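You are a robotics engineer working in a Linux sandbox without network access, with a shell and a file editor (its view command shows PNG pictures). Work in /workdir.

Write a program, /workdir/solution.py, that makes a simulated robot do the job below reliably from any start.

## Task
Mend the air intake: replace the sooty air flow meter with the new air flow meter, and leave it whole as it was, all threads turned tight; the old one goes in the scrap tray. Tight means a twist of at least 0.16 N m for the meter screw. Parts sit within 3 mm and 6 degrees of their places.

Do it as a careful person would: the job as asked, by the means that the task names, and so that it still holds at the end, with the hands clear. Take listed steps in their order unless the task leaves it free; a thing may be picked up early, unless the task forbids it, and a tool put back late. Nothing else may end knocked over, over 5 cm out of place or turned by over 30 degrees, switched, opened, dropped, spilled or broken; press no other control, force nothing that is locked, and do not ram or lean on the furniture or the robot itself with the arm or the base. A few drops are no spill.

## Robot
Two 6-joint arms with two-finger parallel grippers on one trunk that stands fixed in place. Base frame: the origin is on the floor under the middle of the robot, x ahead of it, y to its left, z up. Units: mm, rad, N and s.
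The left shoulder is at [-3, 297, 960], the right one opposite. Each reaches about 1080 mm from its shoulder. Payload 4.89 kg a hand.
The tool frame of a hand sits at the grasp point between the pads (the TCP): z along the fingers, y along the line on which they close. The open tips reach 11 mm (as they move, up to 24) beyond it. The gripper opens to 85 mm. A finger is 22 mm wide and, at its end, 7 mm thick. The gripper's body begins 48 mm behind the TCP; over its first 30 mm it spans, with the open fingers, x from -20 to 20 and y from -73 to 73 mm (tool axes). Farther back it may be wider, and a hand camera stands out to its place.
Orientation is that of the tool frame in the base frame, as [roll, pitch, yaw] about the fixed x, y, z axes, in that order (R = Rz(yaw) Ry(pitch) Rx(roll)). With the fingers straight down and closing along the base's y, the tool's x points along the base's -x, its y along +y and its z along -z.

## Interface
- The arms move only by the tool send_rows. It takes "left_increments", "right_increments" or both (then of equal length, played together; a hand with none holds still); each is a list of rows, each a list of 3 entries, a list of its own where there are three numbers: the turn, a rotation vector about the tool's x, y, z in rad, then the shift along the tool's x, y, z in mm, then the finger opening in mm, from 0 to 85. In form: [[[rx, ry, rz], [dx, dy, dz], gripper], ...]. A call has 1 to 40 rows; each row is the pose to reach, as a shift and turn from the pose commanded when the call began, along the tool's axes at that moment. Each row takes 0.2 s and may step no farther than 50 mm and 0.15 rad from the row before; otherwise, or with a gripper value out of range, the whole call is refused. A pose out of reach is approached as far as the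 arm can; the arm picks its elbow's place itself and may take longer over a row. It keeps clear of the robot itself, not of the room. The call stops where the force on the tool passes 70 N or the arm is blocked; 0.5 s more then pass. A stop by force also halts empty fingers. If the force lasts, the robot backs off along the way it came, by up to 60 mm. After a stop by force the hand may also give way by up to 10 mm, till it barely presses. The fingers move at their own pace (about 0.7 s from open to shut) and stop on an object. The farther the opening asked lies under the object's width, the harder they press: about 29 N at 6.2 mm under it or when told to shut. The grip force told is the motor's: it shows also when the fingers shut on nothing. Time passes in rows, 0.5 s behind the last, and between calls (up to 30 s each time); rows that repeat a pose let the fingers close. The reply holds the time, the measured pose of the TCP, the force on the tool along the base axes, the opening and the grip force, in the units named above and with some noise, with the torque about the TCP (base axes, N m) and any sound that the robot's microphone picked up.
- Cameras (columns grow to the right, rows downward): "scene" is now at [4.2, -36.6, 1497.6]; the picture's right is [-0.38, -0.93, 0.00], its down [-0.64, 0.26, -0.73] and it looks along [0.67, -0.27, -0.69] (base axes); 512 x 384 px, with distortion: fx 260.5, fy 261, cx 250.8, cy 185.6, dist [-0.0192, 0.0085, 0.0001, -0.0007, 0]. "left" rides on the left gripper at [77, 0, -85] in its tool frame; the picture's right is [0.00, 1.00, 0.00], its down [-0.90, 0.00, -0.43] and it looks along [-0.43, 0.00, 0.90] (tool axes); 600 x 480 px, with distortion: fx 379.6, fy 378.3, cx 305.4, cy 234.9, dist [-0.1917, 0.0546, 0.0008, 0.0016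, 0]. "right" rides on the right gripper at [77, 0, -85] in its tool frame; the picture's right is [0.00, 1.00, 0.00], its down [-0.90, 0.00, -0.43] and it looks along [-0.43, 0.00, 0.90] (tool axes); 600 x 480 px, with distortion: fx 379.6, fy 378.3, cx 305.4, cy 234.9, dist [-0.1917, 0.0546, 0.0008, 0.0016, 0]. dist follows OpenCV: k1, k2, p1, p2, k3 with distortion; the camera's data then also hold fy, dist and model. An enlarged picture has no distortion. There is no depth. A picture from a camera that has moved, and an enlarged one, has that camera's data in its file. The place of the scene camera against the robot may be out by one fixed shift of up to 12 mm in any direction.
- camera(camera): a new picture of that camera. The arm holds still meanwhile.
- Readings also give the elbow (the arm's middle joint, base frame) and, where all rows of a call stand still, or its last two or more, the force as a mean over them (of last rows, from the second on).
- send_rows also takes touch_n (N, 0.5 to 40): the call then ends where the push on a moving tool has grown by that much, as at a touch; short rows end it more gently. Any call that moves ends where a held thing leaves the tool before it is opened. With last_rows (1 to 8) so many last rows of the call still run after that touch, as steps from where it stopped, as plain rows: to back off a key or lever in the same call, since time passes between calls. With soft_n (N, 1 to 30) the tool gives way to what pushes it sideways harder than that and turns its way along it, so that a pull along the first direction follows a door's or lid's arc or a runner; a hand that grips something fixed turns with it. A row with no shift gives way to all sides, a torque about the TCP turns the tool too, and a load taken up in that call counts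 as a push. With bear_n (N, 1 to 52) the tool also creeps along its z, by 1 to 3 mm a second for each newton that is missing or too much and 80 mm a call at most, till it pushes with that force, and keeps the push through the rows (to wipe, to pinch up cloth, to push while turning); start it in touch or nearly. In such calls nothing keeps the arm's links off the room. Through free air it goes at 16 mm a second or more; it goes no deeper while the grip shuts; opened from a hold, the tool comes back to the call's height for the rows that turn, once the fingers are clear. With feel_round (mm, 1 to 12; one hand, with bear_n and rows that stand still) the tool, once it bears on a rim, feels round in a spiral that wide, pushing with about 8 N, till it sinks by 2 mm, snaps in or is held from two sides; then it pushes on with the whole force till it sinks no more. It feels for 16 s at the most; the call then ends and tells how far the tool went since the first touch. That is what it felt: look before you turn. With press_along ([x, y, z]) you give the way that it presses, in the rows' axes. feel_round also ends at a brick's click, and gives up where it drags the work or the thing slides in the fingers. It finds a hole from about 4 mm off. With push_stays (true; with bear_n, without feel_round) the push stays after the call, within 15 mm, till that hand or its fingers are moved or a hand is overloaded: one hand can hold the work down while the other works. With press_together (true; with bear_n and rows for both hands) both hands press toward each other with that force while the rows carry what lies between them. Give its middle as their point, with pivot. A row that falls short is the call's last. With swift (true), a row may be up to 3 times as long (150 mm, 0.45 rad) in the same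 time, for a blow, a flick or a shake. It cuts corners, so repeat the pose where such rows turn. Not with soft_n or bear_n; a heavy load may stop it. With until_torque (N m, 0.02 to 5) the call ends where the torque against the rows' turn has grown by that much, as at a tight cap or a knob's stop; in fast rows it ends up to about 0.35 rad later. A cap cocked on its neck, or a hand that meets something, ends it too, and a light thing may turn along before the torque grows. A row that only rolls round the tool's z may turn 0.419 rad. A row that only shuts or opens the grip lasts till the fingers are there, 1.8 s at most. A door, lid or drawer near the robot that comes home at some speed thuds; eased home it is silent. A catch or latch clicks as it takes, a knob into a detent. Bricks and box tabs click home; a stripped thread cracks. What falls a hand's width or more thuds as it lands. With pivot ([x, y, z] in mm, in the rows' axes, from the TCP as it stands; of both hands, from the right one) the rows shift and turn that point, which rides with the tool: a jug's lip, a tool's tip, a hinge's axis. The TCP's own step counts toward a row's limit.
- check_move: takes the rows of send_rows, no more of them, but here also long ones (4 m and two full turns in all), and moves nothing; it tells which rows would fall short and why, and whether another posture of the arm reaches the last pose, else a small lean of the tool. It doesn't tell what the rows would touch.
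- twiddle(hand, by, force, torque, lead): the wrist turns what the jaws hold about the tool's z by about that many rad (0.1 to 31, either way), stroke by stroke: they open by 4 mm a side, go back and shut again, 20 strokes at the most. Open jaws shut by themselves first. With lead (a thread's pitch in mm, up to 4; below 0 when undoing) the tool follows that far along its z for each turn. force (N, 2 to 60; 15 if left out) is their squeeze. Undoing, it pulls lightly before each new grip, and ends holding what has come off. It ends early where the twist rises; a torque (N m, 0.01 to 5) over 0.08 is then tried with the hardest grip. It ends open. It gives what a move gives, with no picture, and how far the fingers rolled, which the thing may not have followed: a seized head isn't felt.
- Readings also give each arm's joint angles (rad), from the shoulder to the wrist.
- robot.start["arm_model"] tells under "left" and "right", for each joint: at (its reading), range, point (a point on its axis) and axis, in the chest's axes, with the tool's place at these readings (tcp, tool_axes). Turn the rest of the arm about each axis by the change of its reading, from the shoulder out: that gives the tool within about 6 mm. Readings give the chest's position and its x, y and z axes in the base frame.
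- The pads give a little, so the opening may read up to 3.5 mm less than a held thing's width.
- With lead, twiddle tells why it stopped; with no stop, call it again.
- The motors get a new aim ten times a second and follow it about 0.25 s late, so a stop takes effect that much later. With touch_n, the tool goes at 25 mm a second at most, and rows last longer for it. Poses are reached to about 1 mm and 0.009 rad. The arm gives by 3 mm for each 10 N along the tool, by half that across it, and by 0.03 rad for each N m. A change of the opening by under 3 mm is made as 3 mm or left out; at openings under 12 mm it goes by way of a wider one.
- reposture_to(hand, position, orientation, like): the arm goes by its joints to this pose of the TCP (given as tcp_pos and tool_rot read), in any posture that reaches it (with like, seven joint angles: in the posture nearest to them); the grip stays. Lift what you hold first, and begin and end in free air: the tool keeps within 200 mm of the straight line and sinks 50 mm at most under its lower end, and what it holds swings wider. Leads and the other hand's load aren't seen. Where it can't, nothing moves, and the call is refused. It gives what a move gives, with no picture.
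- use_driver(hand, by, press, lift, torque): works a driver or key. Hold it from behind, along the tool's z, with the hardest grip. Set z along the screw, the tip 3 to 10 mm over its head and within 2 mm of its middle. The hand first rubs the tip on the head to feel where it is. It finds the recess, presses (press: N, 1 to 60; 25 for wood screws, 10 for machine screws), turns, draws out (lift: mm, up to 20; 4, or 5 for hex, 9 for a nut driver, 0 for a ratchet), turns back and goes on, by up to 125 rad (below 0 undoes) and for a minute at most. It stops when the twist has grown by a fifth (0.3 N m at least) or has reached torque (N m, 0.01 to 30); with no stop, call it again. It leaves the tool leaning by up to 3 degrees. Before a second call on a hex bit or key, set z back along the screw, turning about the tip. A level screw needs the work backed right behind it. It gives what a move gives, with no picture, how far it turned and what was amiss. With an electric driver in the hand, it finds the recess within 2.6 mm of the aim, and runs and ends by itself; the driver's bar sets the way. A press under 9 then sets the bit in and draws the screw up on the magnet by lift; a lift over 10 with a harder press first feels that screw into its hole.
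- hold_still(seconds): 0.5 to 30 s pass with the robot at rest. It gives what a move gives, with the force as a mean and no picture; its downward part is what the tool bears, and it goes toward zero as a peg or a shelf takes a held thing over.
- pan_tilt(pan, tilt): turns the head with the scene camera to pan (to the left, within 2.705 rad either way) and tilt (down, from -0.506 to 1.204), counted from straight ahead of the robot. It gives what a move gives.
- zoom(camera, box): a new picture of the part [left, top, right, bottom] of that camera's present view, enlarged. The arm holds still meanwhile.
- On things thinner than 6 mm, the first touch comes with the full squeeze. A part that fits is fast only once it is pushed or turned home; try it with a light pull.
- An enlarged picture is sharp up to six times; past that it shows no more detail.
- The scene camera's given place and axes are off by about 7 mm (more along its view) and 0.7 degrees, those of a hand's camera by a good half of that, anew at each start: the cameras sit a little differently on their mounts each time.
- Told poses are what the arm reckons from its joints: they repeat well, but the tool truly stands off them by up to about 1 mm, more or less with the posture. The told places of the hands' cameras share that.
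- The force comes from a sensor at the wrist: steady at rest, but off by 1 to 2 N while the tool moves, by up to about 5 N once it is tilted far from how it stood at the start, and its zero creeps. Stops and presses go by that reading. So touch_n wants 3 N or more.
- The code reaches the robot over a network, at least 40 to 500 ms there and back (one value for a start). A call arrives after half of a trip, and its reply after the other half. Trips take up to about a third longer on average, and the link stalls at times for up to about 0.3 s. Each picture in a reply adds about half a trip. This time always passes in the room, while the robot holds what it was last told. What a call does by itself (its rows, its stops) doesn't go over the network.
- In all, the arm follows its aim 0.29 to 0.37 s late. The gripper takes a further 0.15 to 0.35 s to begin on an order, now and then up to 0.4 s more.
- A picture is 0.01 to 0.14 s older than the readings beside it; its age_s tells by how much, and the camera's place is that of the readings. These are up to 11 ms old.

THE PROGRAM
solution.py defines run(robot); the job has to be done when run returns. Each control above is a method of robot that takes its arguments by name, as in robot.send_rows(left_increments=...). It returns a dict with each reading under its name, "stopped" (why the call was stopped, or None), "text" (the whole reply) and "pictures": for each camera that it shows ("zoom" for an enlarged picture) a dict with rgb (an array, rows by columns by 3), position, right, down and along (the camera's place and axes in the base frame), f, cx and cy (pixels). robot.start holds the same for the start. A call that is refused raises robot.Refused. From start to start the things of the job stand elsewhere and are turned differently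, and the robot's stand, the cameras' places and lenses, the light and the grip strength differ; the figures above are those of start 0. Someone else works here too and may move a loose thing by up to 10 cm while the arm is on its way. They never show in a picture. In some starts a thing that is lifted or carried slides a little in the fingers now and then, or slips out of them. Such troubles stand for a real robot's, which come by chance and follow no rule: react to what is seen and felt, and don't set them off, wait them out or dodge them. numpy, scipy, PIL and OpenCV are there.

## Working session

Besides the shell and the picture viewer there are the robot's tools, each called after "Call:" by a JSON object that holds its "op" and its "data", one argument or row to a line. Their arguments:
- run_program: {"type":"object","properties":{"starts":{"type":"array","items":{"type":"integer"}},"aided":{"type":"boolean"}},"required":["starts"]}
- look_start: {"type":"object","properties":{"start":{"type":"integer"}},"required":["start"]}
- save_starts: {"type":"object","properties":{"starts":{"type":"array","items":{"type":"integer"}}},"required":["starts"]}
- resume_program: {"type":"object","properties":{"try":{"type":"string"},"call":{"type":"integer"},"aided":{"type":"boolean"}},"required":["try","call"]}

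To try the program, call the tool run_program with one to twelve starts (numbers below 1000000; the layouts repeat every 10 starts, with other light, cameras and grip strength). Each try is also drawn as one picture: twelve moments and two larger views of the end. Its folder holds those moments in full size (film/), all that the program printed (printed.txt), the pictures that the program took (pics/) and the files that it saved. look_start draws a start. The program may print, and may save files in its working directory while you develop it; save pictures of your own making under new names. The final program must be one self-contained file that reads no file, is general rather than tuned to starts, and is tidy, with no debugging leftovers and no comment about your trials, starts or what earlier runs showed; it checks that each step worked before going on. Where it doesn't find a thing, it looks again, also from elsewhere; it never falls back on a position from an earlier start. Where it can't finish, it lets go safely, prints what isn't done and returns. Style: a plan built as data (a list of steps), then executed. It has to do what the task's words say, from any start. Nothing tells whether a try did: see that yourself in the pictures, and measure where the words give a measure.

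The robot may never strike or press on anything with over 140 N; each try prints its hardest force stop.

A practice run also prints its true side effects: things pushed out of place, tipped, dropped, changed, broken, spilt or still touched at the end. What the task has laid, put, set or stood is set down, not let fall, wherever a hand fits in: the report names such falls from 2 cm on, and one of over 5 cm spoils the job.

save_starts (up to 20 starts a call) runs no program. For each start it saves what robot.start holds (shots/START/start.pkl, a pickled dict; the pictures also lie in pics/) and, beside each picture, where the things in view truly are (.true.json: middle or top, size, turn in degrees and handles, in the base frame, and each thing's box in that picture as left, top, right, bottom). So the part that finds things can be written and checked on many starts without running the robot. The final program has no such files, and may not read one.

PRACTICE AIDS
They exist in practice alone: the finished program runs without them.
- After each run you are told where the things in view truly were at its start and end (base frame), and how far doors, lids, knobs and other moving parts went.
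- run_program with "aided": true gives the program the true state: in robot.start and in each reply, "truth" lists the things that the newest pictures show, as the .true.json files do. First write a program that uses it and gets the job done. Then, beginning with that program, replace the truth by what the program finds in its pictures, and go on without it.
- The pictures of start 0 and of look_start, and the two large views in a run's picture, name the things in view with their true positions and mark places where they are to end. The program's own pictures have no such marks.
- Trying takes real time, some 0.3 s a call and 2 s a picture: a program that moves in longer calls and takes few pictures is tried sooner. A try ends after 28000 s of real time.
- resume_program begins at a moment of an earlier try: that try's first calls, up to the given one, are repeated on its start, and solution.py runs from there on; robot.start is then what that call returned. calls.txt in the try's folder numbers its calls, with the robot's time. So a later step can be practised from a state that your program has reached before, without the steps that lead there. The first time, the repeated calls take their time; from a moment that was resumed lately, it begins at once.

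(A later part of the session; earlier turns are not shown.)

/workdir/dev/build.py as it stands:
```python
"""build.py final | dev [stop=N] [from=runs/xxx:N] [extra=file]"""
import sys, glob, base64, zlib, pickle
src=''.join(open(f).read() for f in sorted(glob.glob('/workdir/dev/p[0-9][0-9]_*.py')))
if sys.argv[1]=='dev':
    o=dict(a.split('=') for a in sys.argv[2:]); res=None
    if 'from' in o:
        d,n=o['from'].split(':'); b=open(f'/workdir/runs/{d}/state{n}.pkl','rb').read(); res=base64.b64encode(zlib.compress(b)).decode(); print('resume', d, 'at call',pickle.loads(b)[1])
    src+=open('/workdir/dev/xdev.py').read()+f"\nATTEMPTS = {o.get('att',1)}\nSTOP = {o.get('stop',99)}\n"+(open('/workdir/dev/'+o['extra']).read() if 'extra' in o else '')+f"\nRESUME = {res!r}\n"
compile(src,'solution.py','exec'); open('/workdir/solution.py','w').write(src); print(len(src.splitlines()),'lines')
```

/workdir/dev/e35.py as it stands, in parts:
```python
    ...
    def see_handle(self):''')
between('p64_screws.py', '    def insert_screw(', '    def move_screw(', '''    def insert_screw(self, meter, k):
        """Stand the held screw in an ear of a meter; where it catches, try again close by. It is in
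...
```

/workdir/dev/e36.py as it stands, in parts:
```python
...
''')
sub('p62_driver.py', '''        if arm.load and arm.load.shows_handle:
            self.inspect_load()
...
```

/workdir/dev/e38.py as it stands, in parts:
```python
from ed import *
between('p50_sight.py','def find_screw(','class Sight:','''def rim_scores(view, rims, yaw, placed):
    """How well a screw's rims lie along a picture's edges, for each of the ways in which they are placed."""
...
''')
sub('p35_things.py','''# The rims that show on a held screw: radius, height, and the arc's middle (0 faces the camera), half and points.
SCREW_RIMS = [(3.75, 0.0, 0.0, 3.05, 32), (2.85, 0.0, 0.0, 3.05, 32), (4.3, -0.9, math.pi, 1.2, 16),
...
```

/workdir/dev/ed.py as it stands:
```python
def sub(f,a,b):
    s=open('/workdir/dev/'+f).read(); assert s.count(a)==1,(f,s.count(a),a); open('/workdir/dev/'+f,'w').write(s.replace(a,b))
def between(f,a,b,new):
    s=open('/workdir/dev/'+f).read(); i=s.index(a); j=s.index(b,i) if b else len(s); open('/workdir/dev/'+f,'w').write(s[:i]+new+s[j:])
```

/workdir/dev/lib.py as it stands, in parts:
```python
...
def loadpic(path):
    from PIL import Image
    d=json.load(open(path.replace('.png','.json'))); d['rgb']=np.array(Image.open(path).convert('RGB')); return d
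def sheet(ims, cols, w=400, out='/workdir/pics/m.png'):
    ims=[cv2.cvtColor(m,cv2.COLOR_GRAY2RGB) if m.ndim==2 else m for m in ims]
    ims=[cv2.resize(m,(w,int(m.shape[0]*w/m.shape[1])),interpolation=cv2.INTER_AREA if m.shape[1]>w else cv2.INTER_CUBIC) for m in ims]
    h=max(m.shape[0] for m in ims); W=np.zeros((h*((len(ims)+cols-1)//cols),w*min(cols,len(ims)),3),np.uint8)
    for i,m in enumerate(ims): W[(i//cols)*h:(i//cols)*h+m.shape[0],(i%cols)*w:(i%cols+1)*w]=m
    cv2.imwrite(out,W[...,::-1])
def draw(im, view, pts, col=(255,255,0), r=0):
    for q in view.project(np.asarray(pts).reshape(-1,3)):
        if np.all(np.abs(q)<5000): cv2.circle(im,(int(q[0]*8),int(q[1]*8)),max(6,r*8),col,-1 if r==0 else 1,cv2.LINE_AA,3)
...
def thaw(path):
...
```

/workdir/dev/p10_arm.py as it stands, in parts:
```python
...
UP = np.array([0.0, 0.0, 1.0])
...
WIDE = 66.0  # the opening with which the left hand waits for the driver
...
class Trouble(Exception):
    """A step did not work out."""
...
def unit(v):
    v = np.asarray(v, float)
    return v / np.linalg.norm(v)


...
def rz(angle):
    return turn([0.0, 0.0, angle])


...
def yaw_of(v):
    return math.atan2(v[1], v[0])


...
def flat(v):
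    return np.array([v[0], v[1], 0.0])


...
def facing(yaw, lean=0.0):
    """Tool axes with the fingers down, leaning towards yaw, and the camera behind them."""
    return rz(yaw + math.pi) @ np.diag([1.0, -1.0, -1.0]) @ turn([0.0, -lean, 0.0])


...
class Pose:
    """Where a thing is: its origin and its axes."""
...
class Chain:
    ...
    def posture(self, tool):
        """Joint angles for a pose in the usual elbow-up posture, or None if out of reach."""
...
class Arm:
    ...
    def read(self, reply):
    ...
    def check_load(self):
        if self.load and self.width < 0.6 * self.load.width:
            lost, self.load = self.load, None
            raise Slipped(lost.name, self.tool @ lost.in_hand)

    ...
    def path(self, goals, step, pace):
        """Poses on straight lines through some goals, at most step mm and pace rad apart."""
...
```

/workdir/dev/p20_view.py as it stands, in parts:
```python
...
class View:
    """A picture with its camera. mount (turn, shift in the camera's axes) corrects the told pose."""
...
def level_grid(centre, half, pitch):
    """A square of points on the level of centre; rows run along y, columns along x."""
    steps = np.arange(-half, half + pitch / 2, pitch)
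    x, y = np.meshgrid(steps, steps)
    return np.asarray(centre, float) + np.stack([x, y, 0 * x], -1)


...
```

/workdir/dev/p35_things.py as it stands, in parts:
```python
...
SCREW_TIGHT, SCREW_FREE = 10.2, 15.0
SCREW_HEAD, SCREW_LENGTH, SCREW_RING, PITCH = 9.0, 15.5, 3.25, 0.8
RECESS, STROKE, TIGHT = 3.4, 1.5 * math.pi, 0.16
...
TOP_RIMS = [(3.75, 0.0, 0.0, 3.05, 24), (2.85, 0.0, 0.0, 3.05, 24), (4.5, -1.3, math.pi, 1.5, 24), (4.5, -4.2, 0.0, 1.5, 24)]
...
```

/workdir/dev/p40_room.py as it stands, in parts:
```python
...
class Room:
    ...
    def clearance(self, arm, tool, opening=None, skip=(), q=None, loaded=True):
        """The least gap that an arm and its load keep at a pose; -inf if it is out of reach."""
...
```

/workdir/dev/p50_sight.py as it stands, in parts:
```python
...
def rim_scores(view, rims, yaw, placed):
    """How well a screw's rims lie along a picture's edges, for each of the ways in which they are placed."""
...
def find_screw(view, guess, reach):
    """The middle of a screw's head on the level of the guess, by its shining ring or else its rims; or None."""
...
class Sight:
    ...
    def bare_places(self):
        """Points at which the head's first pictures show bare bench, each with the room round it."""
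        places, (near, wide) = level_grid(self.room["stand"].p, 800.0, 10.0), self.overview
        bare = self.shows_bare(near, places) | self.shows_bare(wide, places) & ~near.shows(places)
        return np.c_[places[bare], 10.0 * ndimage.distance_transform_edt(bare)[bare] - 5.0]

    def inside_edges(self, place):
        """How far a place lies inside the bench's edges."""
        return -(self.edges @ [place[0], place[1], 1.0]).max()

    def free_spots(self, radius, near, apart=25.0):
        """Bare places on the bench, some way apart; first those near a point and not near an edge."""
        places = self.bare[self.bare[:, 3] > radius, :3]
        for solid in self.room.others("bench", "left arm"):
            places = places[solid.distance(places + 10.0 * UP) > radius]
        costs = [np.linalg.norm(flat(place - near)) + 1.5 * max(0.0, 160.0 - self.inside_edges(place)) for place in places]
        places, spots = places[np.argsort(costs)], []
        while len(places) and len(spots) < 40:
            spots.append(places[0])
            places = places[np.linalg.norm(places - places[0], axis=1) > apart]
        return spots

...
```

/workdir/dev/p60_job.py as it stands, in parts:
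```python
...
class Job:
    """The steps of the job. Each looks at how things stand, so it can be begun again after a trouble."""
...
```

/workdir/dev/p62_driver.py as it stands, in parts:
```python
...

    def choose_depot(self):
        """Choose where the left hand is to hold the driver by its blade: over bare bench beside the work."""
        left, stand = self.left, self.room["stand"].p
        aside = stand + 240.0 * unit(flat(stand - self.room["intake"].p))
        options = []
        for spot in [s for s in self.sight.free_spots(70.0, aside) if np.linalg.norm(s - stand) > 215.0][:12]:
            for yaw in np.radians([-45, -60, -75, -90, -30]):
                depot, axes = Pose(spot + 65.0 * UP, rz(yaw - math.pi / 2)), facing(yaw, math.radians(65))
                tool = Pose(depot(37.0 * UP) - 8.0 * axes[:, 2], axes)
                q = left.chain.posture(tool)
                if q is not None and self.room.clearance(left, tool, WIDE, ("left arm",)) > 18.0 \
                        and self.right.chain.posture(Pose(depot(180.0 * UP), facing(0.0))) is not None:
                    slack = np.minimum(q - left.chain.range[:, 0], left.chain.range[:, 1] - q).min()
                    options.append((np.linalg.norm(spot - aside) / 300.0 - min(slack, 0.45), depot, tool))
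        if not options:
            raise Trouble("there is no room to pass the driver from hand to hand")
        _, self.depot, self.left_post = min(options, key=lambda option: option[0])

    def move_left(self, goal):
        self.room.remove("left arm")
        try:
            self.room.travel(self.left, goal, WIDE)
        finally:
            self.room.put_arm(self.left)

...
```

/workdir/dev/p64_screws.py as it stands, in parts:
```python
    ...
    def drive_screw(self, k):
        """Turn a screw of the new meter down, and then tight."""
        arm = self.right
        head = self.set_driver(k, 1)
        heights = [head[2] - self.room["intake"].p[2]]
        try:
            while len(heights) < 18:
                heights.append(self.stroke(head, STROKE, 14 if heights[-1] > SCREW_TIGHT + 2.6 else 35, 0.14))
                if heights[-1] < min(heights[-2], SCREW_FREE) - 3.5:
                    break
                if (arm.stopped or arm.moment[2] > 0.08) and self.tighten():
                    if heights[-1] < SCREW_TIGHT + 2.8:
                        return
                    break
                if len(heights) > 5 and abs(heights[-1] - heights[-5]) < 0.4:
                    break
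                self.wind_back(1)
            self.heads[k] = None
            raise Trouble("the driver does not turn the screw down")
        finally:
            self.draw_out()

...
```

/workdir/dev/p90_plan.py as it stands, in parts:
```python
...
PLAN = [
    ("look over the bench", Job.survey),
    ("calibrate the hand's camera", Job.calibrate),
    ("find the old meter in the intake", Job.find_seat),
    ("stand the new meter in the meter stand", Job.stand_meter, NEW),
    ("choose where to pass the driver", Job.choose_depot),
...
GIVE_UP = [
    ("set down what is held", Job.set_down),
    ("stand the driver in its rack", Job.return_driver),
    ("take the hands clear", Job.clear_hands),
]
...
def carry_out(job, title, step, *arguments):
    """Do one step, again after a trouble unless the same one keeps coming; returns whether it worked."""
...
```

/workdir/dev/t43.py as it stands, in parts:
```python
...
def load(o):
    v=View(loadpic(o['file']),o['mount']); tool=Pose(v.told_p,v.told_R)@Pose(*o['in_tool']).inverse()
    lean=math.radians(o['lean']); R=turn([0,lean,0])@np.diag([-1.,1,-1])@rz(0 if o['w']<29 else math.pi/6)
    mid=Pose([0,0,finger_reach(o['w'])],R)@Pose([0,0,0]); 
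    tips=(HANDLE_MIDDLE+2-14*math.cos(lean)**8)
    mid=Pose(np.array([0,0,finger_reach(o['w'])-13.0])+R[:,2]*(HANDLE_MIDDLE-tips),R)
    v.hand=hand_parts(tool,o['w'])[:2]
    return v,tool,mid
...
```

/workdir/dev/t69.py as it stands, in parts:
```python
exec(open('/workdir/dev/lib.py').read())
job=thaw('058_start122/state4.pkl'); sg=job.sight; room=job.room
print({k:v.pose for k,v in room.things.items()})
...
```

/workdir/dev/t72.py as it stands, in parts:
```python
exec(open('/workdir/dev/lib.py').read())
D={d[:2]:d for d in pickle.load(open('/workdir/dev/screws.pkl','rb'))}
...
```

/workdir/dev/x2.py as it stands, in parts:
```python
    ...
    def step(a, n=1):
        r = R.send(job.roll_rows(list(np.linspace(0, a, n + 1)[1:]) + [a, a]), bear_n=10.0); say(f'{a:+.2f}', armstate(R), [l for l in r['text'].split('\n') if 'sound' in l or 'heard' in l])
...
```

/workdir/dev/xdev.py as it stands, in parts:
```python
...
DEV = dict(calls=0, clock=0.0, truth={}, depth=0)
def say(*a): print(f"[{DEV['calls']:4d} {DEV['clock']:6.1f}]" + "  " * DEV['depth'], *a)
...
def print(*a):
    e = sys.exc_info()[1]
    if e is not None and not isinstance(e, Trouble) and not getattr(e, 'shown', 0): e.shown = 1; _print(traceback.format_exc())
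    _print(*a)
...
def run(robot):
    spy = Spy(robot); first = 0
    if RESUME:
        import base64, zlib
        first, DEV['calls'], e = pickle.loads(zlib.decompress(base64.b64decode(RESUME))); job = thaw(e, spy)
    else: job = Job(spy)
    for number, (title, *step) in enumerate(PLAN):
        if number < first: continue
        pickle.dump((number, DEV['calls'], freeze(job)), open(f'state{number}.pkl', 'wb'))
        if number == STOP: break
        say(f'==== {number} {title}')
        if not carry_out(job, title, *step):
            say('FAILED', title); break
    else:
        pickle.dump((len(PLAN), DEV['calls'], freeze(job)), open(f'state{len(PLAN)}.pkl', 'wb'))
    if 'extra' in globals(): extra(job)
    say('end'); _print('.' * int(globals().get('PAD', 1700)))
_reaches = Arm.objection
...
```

```bash
cd /workdir/dev; cat > e39.py <<'EOF'
from ed import *
between('p62_driver.py','    def choose_depot(self):','    def move_left(','''    def depots_at(self, spot):
        """Ways for the left hand to hold the driver over a spot: the slack of its joints, and the driver's and the tool's poses."""
        left = self.left
        for yaw in np.radians([-45, -60, -75, -90, -30]):
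            depot, axes = Pose(spot + 65.0 * UP, rz(yaw - math.pi / 2)), facing(yaw, math.radians(65))
            tool = Pose(depot(37.0 * UP) - 8.0 * axes[:, 2], axes)
            q = left.chain.posture(tool)
            if q is not None and self.room.clearance(left, tool, WIDE, ("left arm",)) > 18.0:
                yield np.minimum(q - left.chain.range[:, 0], left.chain.range[:, 1] - q).min(), depot, tool

    def choose_depot(self):
        """Choose where the left hand is to hold the driver by its blade: over bare bench beside the work."""
        stand = self.room["stand"].p
        aside = stand + 240.0 * unit(flat(stand - self.room["intake"].p))
        for radius, apart in ((70.0, 215.0), (45.0, 215.0), (45.0, 185.0), (20.0, 160.0)):
            spots = [spot for spot in self.sight.free_spots(radius, aside, count=120) if np.linalg.norm(spot - stand) > apart
                     and self.right.chain.posture(Pose(spot + 245.0 * UP, facing(0.0))) is not None]
            options = [(np.linalg.norm(spot - aside) / 300.0 - min(slack, 0.45), depot, tool)
                       for spot in spots[:12] for slack, depot, tool in self.depots_at(spot)]
            if options:
                _, self.depot, self.left_post = min(options, key=lambda option: option[0])
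                return
        raise Trouble("there is no room to pass the driver from hand to hand")

''')
sub('p50_sight.py','def free_spots(self, radius, near, apart=25.0):','def free_spots(self, radius, near, apart=25.0, count=40):')
sub('p50_sight.py','len(spots) < 40','len(spots) < count')
EOF
python3 e39.py; cat > t73.py <<'EOF'
exec(open('/workdir/dev/lib.py').read())
import os
ims=[]
for run in sorted(glob.glob('/workdir/runs/058_*')+glob.glob('/workdir/runs/051_*')+glob.glob('/workdir/runs/056_*'),key=lambda r:r[-1]):
    name=run.split('/')[-1]
    if not os.path.exists(run+'/state4.pkl'): continue
    job=thaw(name+'/state4.pkl'); sg=job.sight; room=job.room
    old=thaw(name+'/state5.pkl').depot if os.path.exists(run+'/state5.pkl') else None
    t0=time.process_time()
    sg.edges = ConvexHull(sg.bare_places()[:, :2]).equations
    sg.bare=sg.bare_places(); job.choose_depot()
    print(name,old,job.depot,'edge',sg.inside_edges(job.depot.p).round(),'reach',np.linalg.norm(flat(job.depot.p-job.right.base)).round(),round(time.process_time()-t0,1))
    im=np.full((400,400,3),255,np.uint8)
    def px(p): return (int(200-(p[1]+100)*0.24), int(380-(p[0]-100)*0.24))
    for b in sg.bare: cv2.circle(im,px(b),1,(0,int(min(255,b[3]*2)),200) if b[3]<=70 else (0,160,0),-1)
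    cv2.circle(im,px(job.depot.p),4,(255,0,0),-1); cv2.putText(im,name,(5,15),0,0.5,(0,0,0))
    ims.append(im)
sheet(ims,9,220)
EOF
time python3 t73.py
```

```text
058_start120 P([434.716  31.871 805.806] y-180.0 t0.0) P([434.716  31.871 805.806] y-180.0 t0.0) edge 130.0 reach 587.0 1.8
058_start130 P([444.565  31.174 804.788] y-180.0 t0.0) P([444.565  31.174 804.788] y-180.0 t0.0) edge 134.0 reach 593.0 1.8
051_start100 P([425.128  31.161 805.84 ] y-180.0 t0.0) P([445.128  31.161 805.84 ] y-180.0 t0.0) edge 134.0 reach 593.0 1.6
051_start110 P([425.581  31.606 804.741] y-180.0 t0.0) P([445.581  31.606 804.741] y-180.0 t0.0) edge 138.0 reach 594.0 1.7
056_start220 P([424.739  21.343 804.985] y-180.0 t0.0) P([444.739  31.343 804.985] y-180.0 t0.0) edge 136.0 reach 593.0 1.6
058_start131 P([522.55  129.417 805.259] y-180.0 t0.0) P([522.55  129.417 805.259] y-180.0 t0.0) edge 127.0 reach 718.0 1.6
058_start121 P([532.956 129.407 805.891] y-165.0 t0.0) P([532.956 129.407 805.891] y-165.0 t0.0) edge 130.0 reach 725.0 1.6
051_start101 P([522.218 129.174 805.034] y-180.0 t0.0) P([532.218 129.174 805.034] y-165.0 t0.0) edge 132.0 reach 724.0 1.6
056_start221 P([542.218 129.628 805.733] y-165.0 t0.0) P([522.218 129.628 805.733] y-180.0 t0.0) edge 127.0 reach 718.0 1.6
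058_start122 None P([652.539 215.332 805.597] y-135.0 t0.0) edge 156.0 reach 869.0 1.7
051_start112 P([641.092 215.165 804.693] y-135.0 t0.0) P([641.092 215.165 804.693] y-135.0 t0.0) edge 163.0 reach 861.0 1.7
056_start222 P([642.894 213.907 805.044] y-135.0 t0.0) P([652.894 213.907 805.044] y-135.0 t0.0) edge 162.0 reach 868.0 1.7
058_start123 P([473.262 112.408 805.127] y-180.0 t0.0) P([473.262 112.408 805.127] y-180.0 t0.0) edge 99.0 reach 674.0 1.7
051_start103 P([472.949 102.659 804.447] y-180.0 t0.0) P([472.949 102.659 804.447] y-180.0 t0.0) edge 106.0 reach 666.0 1.7
056_start223 P([472.421 101.81  805.193] y-180.0 t0.0) P([482.421  91.81  805.193] y-180.0 t0.0) edge 127.0 reach 664.0 1.7
058_start124 P([470.775  75.847 804.881] y-180.0 t0.0) P([470.775  75.847 804.881] y-180.0 t0.0) edge 134.0 reach 644.0 1.7
051_start104 P([481.221  85.473 804.271] y-180.0 t0.0) P([481.221  85.473 804.271] y-180.0 t0.0) edge 127.0 reach 658.0 1.7
056_start224 P([481.172  85.179 805.757] y-180.0 t0.0) P([481.172  75.179 805.757] y-180.0 t0.0) edge 134.0 reach 650.0 1.7
056_start234 P([481.309  85.932 805.329] y-180.0 t0.0) P([471.309  85.932 805.329] y-180.0 t0.0) edge 127.0 reach 652.0 1.7
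058_start125 P([446.398  30.025 805.486] y-180.0 t0.0) P([446.398  30.025 805.486] y-180.0 t0.0) edge 136.0 reach 593.0 1.9
051_start105 P([445.887  51.13  804.572] y-180.0 t0.0) P([445.887  31.13  804.572] y-180.0 t0.0) edge 134.0 reach 594.0 2.0
056_start225 P([445.319  50.262 805.272] y-180.0 t0.0) P([445.319  40.262 805.272] y-180.0 t0.0) edge 134.0 reach 600.0 1.9
058_start126 P([435.533  40.222 805.003] y-180.0 t0.0) P([435.533  40.222 805.003] y-180.0 t0.0) edge 134.0 reach 594.0 1.8
051_start106 P([445.582  50.528 804.692] y-180.0 t0.0) P([445.582  40.528 804.692] y-180.0 t0.0) edge 137.0 reach 601.0 2.1
058_start127 P([565.602 136.507 805.649] y-135.0 t0.0) P([565.602 136.507 805.649] y-135.0 t0.0) edge 156.0 reach 752.0 2.0
051_start117 P([555.621 135.814 805.297] y-150.0 t0.0) P([555.621 145.814 805.297] y-150.0 t0.0) edge 134.0 reach 752.0 2.1
056_start227 P([556.181 136.898 805.934] y-150.0 t0.0) P([556.181 146.898 805.934] y-150.0 t0.0) edge 134.0 reach 753.0 1.9
058_start128 P([514.837 166.78  805.636] y-180.0 t0.0) P([514.837 166.78  805.636] y-180.0 t0.0) edge 99.0 reach 743.0 1.8
051_start118 P([524.914 167.078 805.339] y-180.0 t0.0) P([524.914 167.078 805.339] y-180.0 t0.0) edge 104.0 reach 749.0 1.8
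051_start108 P([524.246 167.487 803.566] y-180.0 t0.0) P([524.246 167.487 803.566] y-180.0 t0.0) edge 99.0 reach 749.0 1.9
056_start228 P([525.107 166.947 805.75 ] y-180.0 t0.0) P([515.107 166.947 805.75 ] y-180.0 t0.0) edge 99.0 reach 743.0 1.9
056_start238 P([525.47  166.856 804.947] y-180.0 t0.0) P([525.47  156.856 804.947] y-180.0 t0.0) edge 105.0 reach 741.0 1.9
058_start129 P([445.797  50.016 805.488] y-180.0 t0.0) P([445.797  50.016 805.488] y-180.0 t0.0) edge 127.0 reach 608.0 1.8
051_start109 P([445.593  50.425 805.445] y-180.0 t0.0) P([445.593  40.425 805.445] y-180.0 t0.0) edge 134.0 reach 601.0 1.9
056_start229 P([445.717  49.725 805.124] y-180.0 t0.0) P([435.717  39.725 805.124] y-180.0 t0.0) edge 134.0 reach 594.0 1.8
real	1m4.046s
user	1m1.296s
sys	0m2.632s
```

View /workdir/pics/m.png

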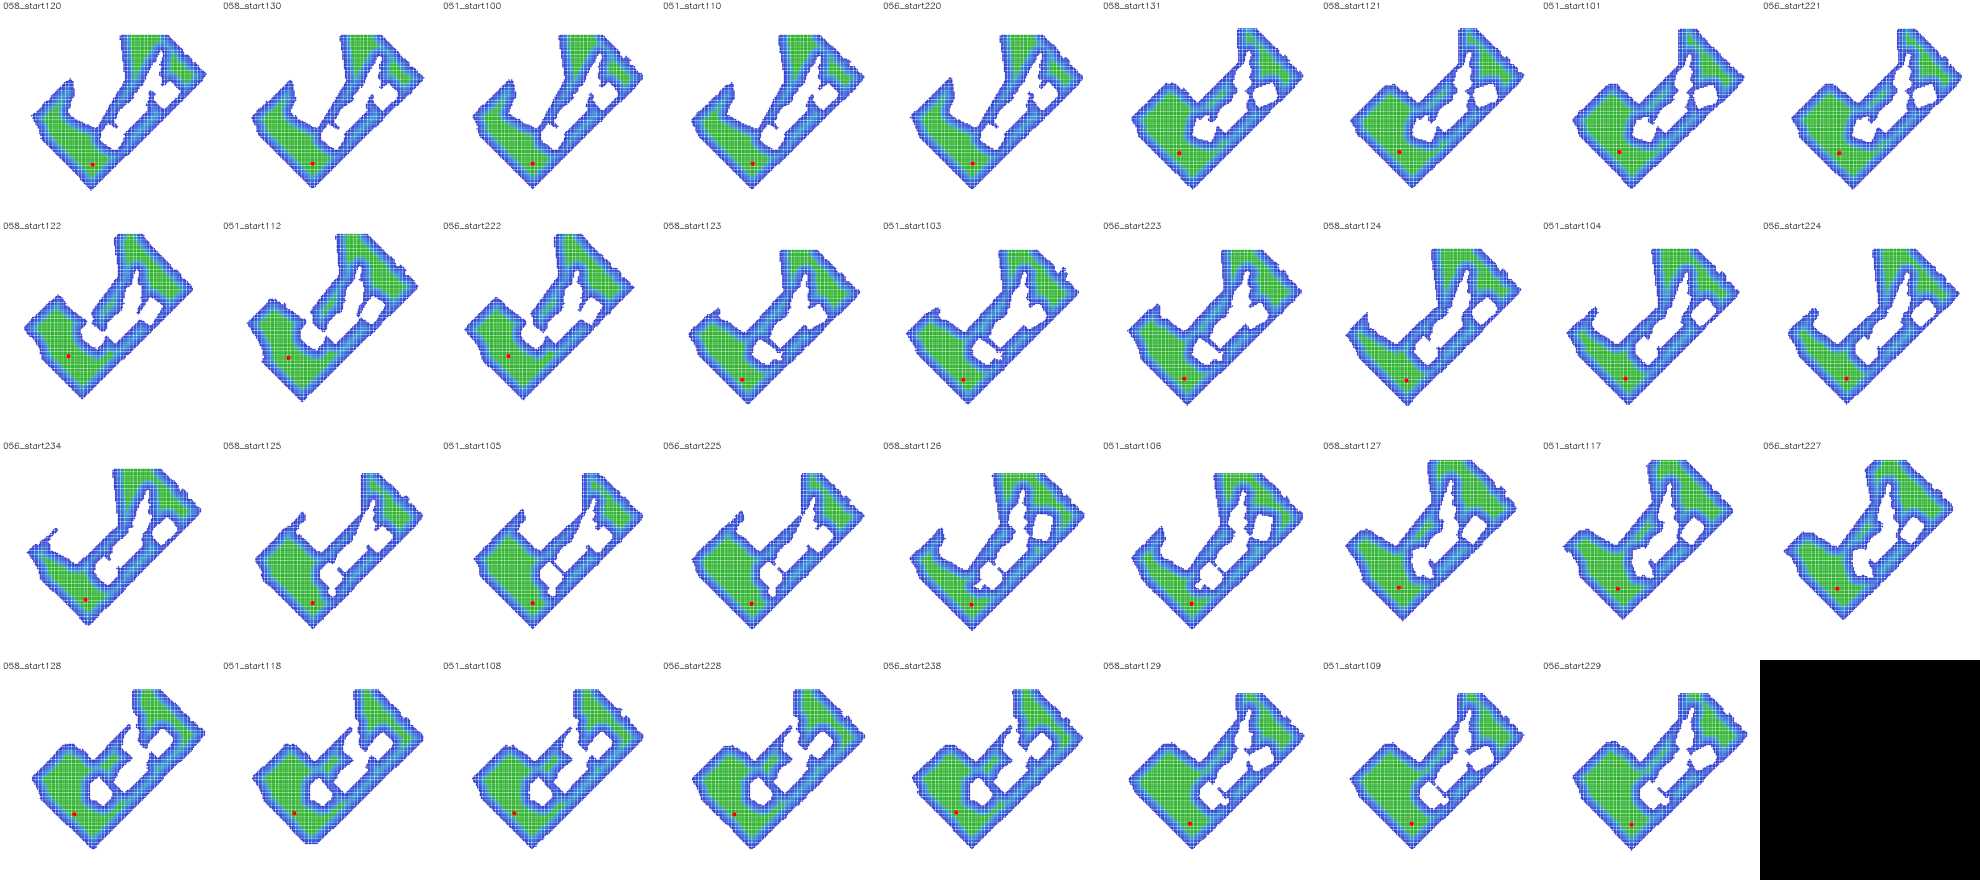

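```bash
cd /workdir/dev; cat > t74.py <<'EOF'
exec(open('/workdir/dev/lib.py').read())
D={d[:2]:d for d in pickle.load(open('/workdir/dev/screws.pkl','rb'))}
out=pickle.load(open('/workdir/dev/screws_out.pkl','rb'))
C=collections.Counter(); E=[]
for name,n,i,f,guess,res,ring,r in out:
    if ring is not None: continue
    v=View(loadpic(f),D[name,n][3])
    present = res is not None or (name=='058_start121' and n in (222,285,347,409))
    p=find_screw(v,guess,4.0); C[present,p is not None]+=1
    if p is not None and res is not None: E.append(np.linalg.norm(p-res))
    if not present:
        C['wide',find_screw(v,guess,20.0) is not None]+=1
print(C,np.percentile(E,[50,90,100]))
EOF
python3 t74.py
cat > unused.py <<'EOF'
import ast,glob,re,collections
src=''.join(open(f).read() for f in sorted(glob.glob('/workdir/dev/p[0-9][0-9]_*.py')))
t=ast.parse(src); defs=set(); uses=collections.Counter()
for n in ast.walk(t):
    if isinstance(n,(ast.FunctionDef,ast.ClassDef)): defs.add(n.name)
    if isinstance(n,ast.Name):
        if isinstance(n.ctx,ast.Store): defs.add(n.id)
        else: uses[n.id]+=1
    if isinstance(n,ast.Attribute):
        if isinstance(n.ctx,ast.Store): defs.add(n.attr)
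        else: uses[n.attr]+=1
    if isinstance(n,ast.alias): defs.add((n.asname or n.name).split('.')[0])
print('unused',sorted(d for d in defs if not uses[d]))
for f in ast.walk(t):
    if isinstance(f,ast.FunctionDef):
        st={n.id for n in ast.walk(f) if isinstance(n,ast.Name) and isinstance(n.ctx,ast.Store)}|{a.arg for a in f.args.args}
        ld={n.id for n in ast.walk(f) if isinstance(n,ast.Name) and isinstance(n.ctx,ast.Load)}
        if st-ld-{'_','self'}: print(f.name,st-ld-{'_','self'})
print('longest',sorted((len(l) for l in src.splitlines()),reverse=True)[:12], sum(len(l)>130 for l in src.splitlines()))
EOF
python3 unused.py; cat p00_head.py p10_arm.py p25_eye.py
```

```text
Counter({(False, False): 168, ('wide', False): 156, (True, True): 91, ('wide', True): 12, (True, False): 4}) [0.304 0.576 1.106]
unused ['PITCH', '_', '__call__', '__contains__', '__getitem__', '__matmul__', 'run']
longest [137, 135, 133, 132, 132, 131, 131, 129, 129, 128, 127, 126] 7
"""Replace the sooty air flow meter of the air intake with the new one."""
import collections
import functools
import itertools
import math

import cv2
import numpy as np
from scipy import ndimage
from scipy.optimize import least_squares
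from scipy.spatial import ConvexHull
from scipy.spatial.transform import Rotation


# ---------------------------------------------------------------- geometry

UP = np.array([0.0, 0.0, 1.0])
CAMERA_AT = np.array([77.0, 0.0, -85.0])
WIDE = 66.0  # the opening with which the left hand waits for the driver
GIVE = 0.3  # mm that an arm gives along the tool for each N


class Trouble(Exception):
    """A step did not work out."""


class Cramped(Trouble):
    """The fingers cannot get round a thing."""


class Slipped(Trouble):
    """The thing in the fingers has left them, at about the given pose."""

    def __init__(self, name, pose):
        super().__init__(f"the {name} slipped out of the fingers")
        self.name, self.pose = name, pose


def unit(v):
    v = np.asarray(v, float)
    return v / np.linalg.norm(v)


def turn(vector):
    return Rotation.from_rotvec(vector).as_matrix()


def turn_of(matrix):
    return Rotation.from_matrix(matrix).as_rotvec()


def rz(angle):
    return turn([0.0, 0.0, angle])


def heading(yaw):
    return np.array([math.cos(yaw), math.sin(yaw), 0.0])


def yaw_of(v):
    return math.atan2(v[1], v[0])


def wrap(angle, period=2 * math.pi):
    return (angle + period / 2) % period - period / 2


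def flat(v):
    return np.array([v[0], v[1], 0.0])


def at_height(p, z):
    return np.array([p[0], p[1], z])


def facing(yaw, lean=0.0):
    """Tool axes with the fingers down, leaning towards yaw, and the camera behind them."""
    return rz(yaw + math.pi) @ np.diag([1.0, -1.0, -1.0]) @ turn([0.0, -lean, 0.0])


def finger_reach(width):
    """How far the finger tips stand beyond the TCP at this opening."""
    return 24.0 - 57.15 + math.sqrt(57.15 ** 2 - (width / 2 - 6.5) ** 2)


class Pose:
    """Where a thing is: its origin and its axes."""

    def __init__(self, p, R=None):
        self.p, self.R = np.array(p, float), np.eye(3) if R is None else np.array(R, float)

    def __call__(self, points):
        return np.asarray(points, float) @ self.R.T + self.p

    def __matmul__(self, other):
        return Pose(self(other.p), self.R @ other.R)

    def inverse(self):
        return Pose(-self.p @ self.R, self.R.T)

    @property
    def yaw(self):
        return yaw_of(self.R[:, 0])

    @property
    def tilt(self):
        return math.acos(min(1.0, max(-1.0, self.R[2, 2])))

    def moved(self, shift):
        return Pose(self.p + shift, self.R)

    def backed(self, distance):
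        """The same pose, that far back along its own z."""
        return self.moved(-distance * self.R[:, 2])


class Chain:
    """Kinematics of one arm, from the model that the robot gives."""

    def __init__(self, model, chest, axes):
        self.used = [i for i, a in enumerate(model["axis"]) if np.linalg.norm(a) > 0.5]
        self.zero = np.array(model["at"])[self.used]
        self.range = np.array(model["range"])[self.used]
        self.points = np.array(model["point"])[self.used] @ axes + chest
        self.axes = np.array([unit(model["axis"][i]) for i in self.used]) @ axes
        self.tcp = np.array(model["tcp"]) @ axes + chest
        self.tool = Rotation.from_matrix(axes.T @ np.array(model["tool_axes"]).T).as_matrix()
        self.roll_sign = math.copysign(1.0, self.axes[5] @ self.tool[:, 2])
        self.span = np.linalg.norm(np.diff(np.vstack([self.points[1:], self.tcp]), axis=0), axis=1).sum()

    def forward(self, q):
        turns = turn(self.axes * (q - self.zero)[:, None])
        R, t, points, axes = np.eye(3), np.zeros(3), [], []
        for point, axis, step in zip(self.points, self.axes, turns):
            points.append(R @ point + t)
            axes.append(R @ axis)
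            t = t + R @ (point - step @ point)
            R = R @ step
        return R @ self.tcp + t, R @ self.tool, np.array(points), np.array(axes)

    def solve(self, tool, q):
        """Joint angles near q for a pose, or None. The last joint is left unbounded."""
        low, high = self.range[:, 0].copy(), self.range[:, 1].copy()
        low[2], low[5], high[5] = 0.12, -20.0, 20.0
        q = np.clip(q, low, high)
        for _ in range(40):
            here, axes_now, points, axes = self.forward(q)
            miss = np.r_[tool.p - here, 300 * turn_of(tool.R @ axes_now.T)]
            if np.linalg.norm(miss) < 0.3:
                return q
            J = np.c_[np.cross(axes, here - points), 300 * axes].T
            step = np.linalg.solve(J.T @ J + 25 * np.eye(6), J.T @ miss)
            q = np.clip(q + step * min(1.0, 0.4 / np.abs(step).max()), low, high)
        return None

    def allows(self, q, margin=0.04):
        return q is not None and np.all(q > self.range[:, 0] + margin) and np.all(q < self.range[:, 1] - margin)

    def posture(self, tool):
        """Joint angles for a pose in the usual elbow-up posture, or None if out of reach."""
        if np.linalg.norm(tool.p - self.points[1]) > self.span:
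            return None
        q = self.solve(tool, self.zero)
        if q is not None:
            q[5] = wrap(q[5])
        return q if self.allows(q, 0.08) else None

    def line(self, start, q, goal):
        """A straight move as a function of 0 to 1, rolled the way round that the last joint
        allows, and the angle that it turns through."""
        z = start.R.T @ goal.R[:, 2]
        swing = np.cross(UP, z)
        swing *= math.atan2(np.linalg.norm(swing), z[2]) / max(np.linalg.norm(swing), 1e-9)
        roll = turn_of((start.R @ turn(swing)).T @ goal.R)[2]

        def along(s):
            return Pose(start.p + s * (goal.p - start.p), start.R @ turn(s * swing) @ rz(s * roll))

        if abs(q[5]) + abs(roll) + np.linalg.norm(swing) > 2.0:
            for s in (0.25, 0.5, 0.75, 1.0):
                solved = self.solve(along(s), q)
                q = q if solved is None else solved
            if abs(q[5]) > math.pi:
                roll -= math.copysign(2 * math.pi, q[5]) * self.roll_sign
        return along, math.hypot(np.linalg.norm(swing), roll)


# ---------------------------------------------------------------- one arm

class Arm:
    """One arm with its gripper: moves in base coordinates and keeps the newest readings."""

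    def __init__(self, robot, side):
        self.robot, self.side = robot, side
        start = robot.start
        self.chain = Chain(start["arm_model"][side], np.array(start["chest position"], float),
                           np.array(start["chest axes"], float))
        self.base = flat(self.chain.points[0])
        self.read(start)
        self.opening = min(85.0, self.width)
        self.aim, self.landings = self.tool, 1
        self.load = self.stopped = None

    def read(self, reply):
        self.tool = Pose(reply[self.side + "_tcp_pos"],
                         Rotation.from_euler("xyz", reply[self.side + "_tool_rot"]).as_matrix())
        self.force = np.array(reply[self.side + "_contact_force"], float)
        self.moment = np.array(reply[self.side + "_moment"], float)
        self.width = float(reply[self.side + "_width"])
        self.q = np.array(reply[self.side + "_joint angles"], float)[self.chain.used]
        return reply

    @property
    def roll(self):
        """How far the last joint has turned the tool about its z."""
        return self.chain.roll_sign * self.q[5]

    def call(self, name, **arguments):
        """Use a control that moves this arm; raises Slipped if its load has gone."""
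        try:
            reply = self.read(getattr(self.robot, name)(**arguments))
        except self.robot.Refused as refusal:
            raise Trouble(f"the robot refused {name}: {refusal}")
        self.aim, self.landings, self.stopped = self.tool, 1, reply["stopped"]
        self.check_load()
        return reply

    def check_load(self):
        if self.load and self.width < 0.6 * self.load.width:
            lost, self.load = self.load, None
            raise Slipped(lost.name, self.tool @ lost.in_hand)

    def send(self, rows, **options):
        """Play rows of (turn, shift) in the tool's axes. Each call lands a little off its aim,
        so the commanded pose is tracked as a running mean of the landings."""
        aim, landings = self.aim @ Pose(rows[-1][1], turn(rows[-1][0])), self.landings
        reply = self.call("send_rows", **self.increments(rows), **options)
        off, twist = self.tool.p - aim.p, turn_of(aim.R.T @ self.tool.R)
        if reply["stopped"]:
            return reply
        if "bear_n" in options:
            self.aim, self.landings = aim.backed(-(off - GIVE * self.force) @ aim.R[:, 2]), landings
        elif np.linalg.norm(off) < 1.6 and np.linalg.norm(twist) < 0.025:
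            self.landings = min(landings + 1, 4)
            self.aim = Pose(aim.p + off / self.landings, aim.R @ turn(twist / self.landings))
        return reply

    def path(self, goals, step, pace):
        """Poses on straight lines through some goals, at most step mm and pace rad apart."""
        poses, start, q = [], self.aim, self.q
        for goal in goals:
            along, angle = self.chain.line(start, q, goal)
            n = max(1, math.ceil(max(np.linalg.norm(goal.p - start.p) / step, angle / pace)))
            poses += [along(k / n) for k in range(1, n + 1)]
            start, q = goal, self.chain.posture(goal)
            q = self.q if q is None else q
        return poses

    def rows_to(self, poses):
        """Rows through some poses; their turns run on past half a turn without a jump."""
        rows, last = [], np.zeros(3)
        for row in (self.aim.inverse() @ pose for pose in poses):
            short = turn_of(row.R)
            last = short - 2 * math.pi * unit(short) if np.linalg.norm(short - last) > math.pi else short
            rows.append((last, row.p))
        return rows

    def increments(self, rows):
        return {self.side + "_increments": [[[float(x) for x in r], [float(x) for x in d], self.opening] for r, d in rows]}

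    def objection(self, goals):
        """What the robot, which keeps clear of itself, has against a way through some poses, or None."""
        try:
            text = self.robot.check_move(**self.increments(self.rows_to(self.path(goals, 90.0, 0.35)[:40])))["text"]
        except self.robot.Refused as refusal:
            return f"refused: {refusal}"
        return text if "would fall short" in text else None

    def move(self, *goals, step, **options):
        """Go along straight lines through some poses; returns why it stopped, or None."""
        poses = self.path(goals, step, 0.14)
        for first in range(0, len(poses), 40):
            stopped = self.send(self.rows_to(poses[first:first + 40]), **options)["stopped"]
            if stopped:
                return stopped
        return None

    def arrives(self, goals, step=None, within=2.5):
        """A move through free air; returns whether it ends that close to the last pose."""
        for way in (goals, goals[-1:]):
            stopped = self.move(*way, step=step or (32.0 if self.load else 45.0))
            if stopped:
                raise Trouble(f"the {self.side} arm was stopped: {stopped}")
            miss = goals[-1].inverse() @ self.tool
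            off = max(np.linalg.norm(miss.p), 85.0 * np.linalg.norm(turn_of(miss.R)))
            if not within < off < 30.0:
                break
        return off <= within

    def go(self, goal, step=None):
        if not self.arrives([goal], step):
            raise Trouble(f"the {self.side} arm does not reach {np.round(goal.p)}")

    def feel(self, goal, force=5.0, step=3.0):
        """Go towards a pose till something is touched; returns how far short it stopped."""
        start = self.tool.p
        self.move(goal, step=step, touch_n=force)
        return float((goal.p - self.tool.p) @ unit(goal.p - start))

    def grip(self, opening):
        self.opening = float(opening)
        self.send([(np.zeros(3), np.zeros(3))])
        return self.width

    def rest(self, seconds=0.5):
        """The mean force while the robot stands still."""
        self.read(self.robot.hold_still(seconds=seconds))
        self.check_load()
        return self.force


class Eye:
    """A camera of the robot; arm is the arm that carries it, if any."""

    def __init__(self, robot, name, arm=None):
        self.robot, self.name, self.arm = robot, name, arm
        self.mount = np.zeros(6)
        self.wide = View(robot.start["pictures"][name], self.mount)
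        if arm:
            self.in_tool = arm.tool.inverse() @ Pose(self.wide.told_p, self.wide.told_R)

    def view(self, picture):
        view = View(picture, self.mount)
        arm = self.arm
        view.hand = hand_parts(arm.tool, arm.width)[:2] if arm else []
        view.load = [(arm.tool @ arm.load.in_hand)(part) for part in arm.load.parts] if arm and arm.load else []
        return view

    def picture(self):
        picture = self.robot.camera(camera=self.name)["pictures"][self.name]
        self.wide = self.view(picture)
        return self.view(picture)

    def look(self, target, half):
        """An enlarged picture of what lies within half mm of target."""
        wide = self.wide
        if self.arm:
            camera = self.arm.tool @ self.in_tool
            wide.told_p, wide.told_R = camera.p, camera.R
        wide.remount(self.mount)
        angles = np.linspace(0, 2 * math.pi, 12, endpoint=False)
        ray = unit(target - wide.p)
        right = unit(np.cross(wide.R[:, 1], ray))
        rim = target + half * (np.outer(np.cos(angles), right) + np.outer(np.sin(angles), np.cross(ray, right)))
        pixels = wide.project(rim)
        low, high = pixels.min(axis=0), pixels.max(axis=0)
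        extent = np.minimum(np.maximum(high - low, wide.size / 8), wide.size)
        low = np.clip((low + high - extent) / 2, 0, wide.size - extent)
        box = [float(x) for x in np.r_[low, low + extent]]
        return self.view(self.robot.zoom(camera=self.name, box=box)["pictures"]["zoom"])
```

```bash
cd /workdir/dev; cat > t75.py <<'EOF'
exec(open('/workdir/dev/lib.py').read())
D={d[:2]:d for d in pickle.load(open('/workdir/dev/screws.pkl','rb'))}
out=pickle.load(open('/workdir/dev/screws_out.pkl','rb'))
ims=[]
for name,n,i,f,guess,res,ring_,r in out:
    present = res is not None or (name=='058_start121' and n in (222,285,347,409))
    if present: continue
    v=View(loadpic(f),D[name,n][3])
    p=find_screw(v,guess,20.0)
    if p is not None:
        places = level_grid(p, 0.2, 0.1).reshape(-1, 1, 3)
        print(name,n,i,rim_scores(v, TOP_RIMS, yaw_of(v.p - guess), lambda points: points + places).max())
        im=v.rgb.copy(); draw(im,v,ring(p,4.5)); ims.append(im)
sheet(ims,6,300)
EOF
python3 t75.py
```

```text
051_start117 280 2 0.7049138993215397
051_start117 280 3 0.6525911950702442
051_start117 280 5 0.6403227118233089
051_start117 343 2 0.6955257030414407
051_start117 343 5 0.645608855147818
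051_start117 405 2 0.7170112242671074
051_start117 405 3 0.638555219766105
051_start117 405 4 0.6166030765895055
051_start117 405 5 0.6351220441503033
051_start117 467 2 0.7059563328117017
051_start117 467 3 0.6417615189167899
051_start117 467 5 0.651360488900995
```

View /workdir/pics/m.png

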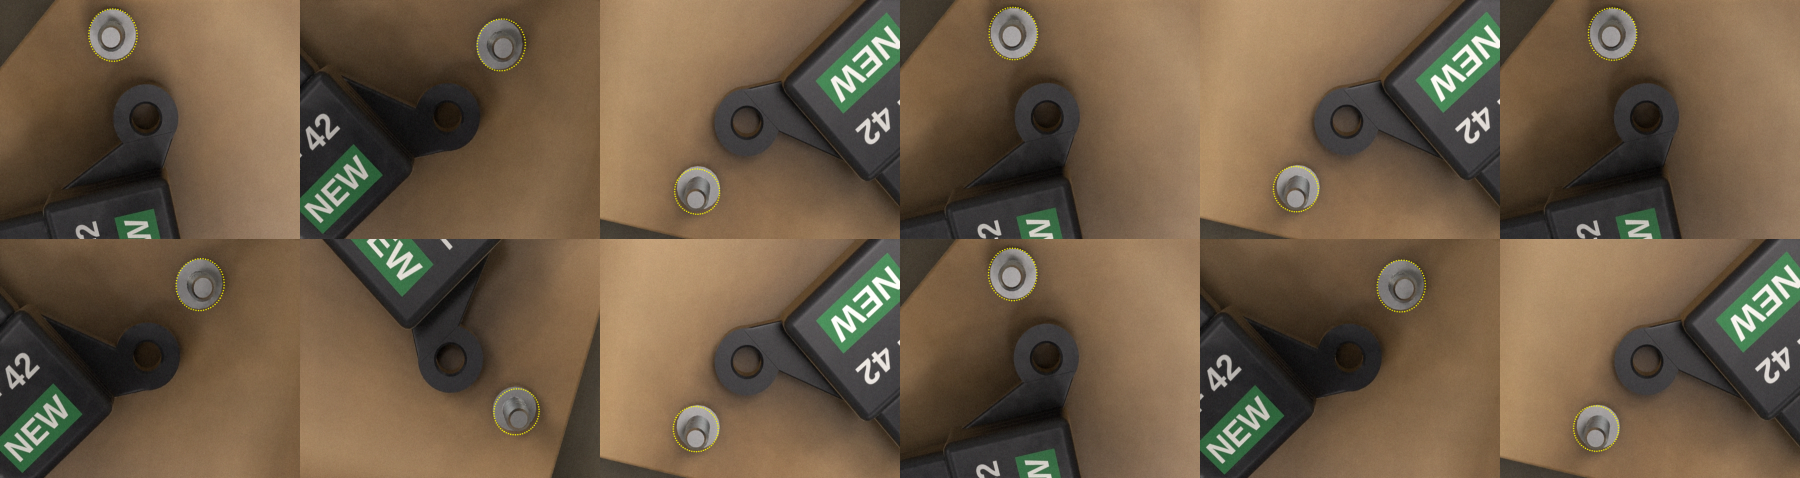

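```bash
cd /workdir/dev; cat > e40.py <<'EOF'
from ed import *
sub('p35_things.py','SCREW_HEAD, SCREW_LENGTH, SCREW_RING, PITCH = 9.0, 15.5, 3.25, 0.8','SCREW_HEAD, SCREW_LENGTH, SCREW_RING = 9.0, 15.5, 3.25')
sub('p10_arm.py','''        """The mean force while the robot stands still."""
        self.read(self.robot.hold_still(seconds=seconds))
        self.check_load()
        return self.force
''','''        """Stand still for a while, and take fresh readings."""
        self.read(self.robot.hold_still(seconds=seconds))
        self.check_load()
''')
sub('p64_screws.py','''                    if heights[-1] < SCREW_TIGHT + 2.8:
                        return
''','''                    if heights[-1] < SCREW_TIGHT + 2.8:
                        print(f"Screw {k + 1} is down and holds against {arm.moment[2]:.2f} N m.")
                        return
''')
sub('xdev.py',"            say('FAILED', title); break","""            say('FAILED', title)
            tidied = [step for step in GIVE_UP if carry_out(job, *step)]
            print("Not done: " + "; ".join(step[0] for step in PLAN[number:] if step not in tidied) + ".")
            break""")
sub('xdev.py',"'.' * int(globals().get('PAD', 1700))","' ' * int(globals().get('PAD', 1700)) + '.'")
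EOF
python3 e40.py; grep -n "\.rest(" p*.py; cat > giveup.py <<'EOF'
ALIKE = 2
def _fail(name, cond=lambda *a: True):
    f = getattr(Job, name)
    def g(job, *a, **k):
        if DEV.get('mode') == name and cond(*a): raise Trouble('forced ' + name)
        return f(job, *a, **k)
    setattr(Job, name, g)
_fail('wind_back'); _fail('insert_screw'); _fail('bring_over', lambda n, *a: n == 'stand')
_cal = Job.find_seat
def _seat(job):
    y = job.room['stand'].p[1]
    DEV['mode'] = 'bring_over' if y > 0 else 'insert_screw' if y < -100 else 'wind_back'
    say('mode', DEV['mode']); return _cal(job)
PLAN[2] = (PLAN[2][0], _seat)
EOF
python3 build.py dev att=30 extra=giveup.py
```

```text
p60_job.py:260:        arm.rest(1.5)
p62_driver.py:104:            self.left.rest()
2723 lines
```

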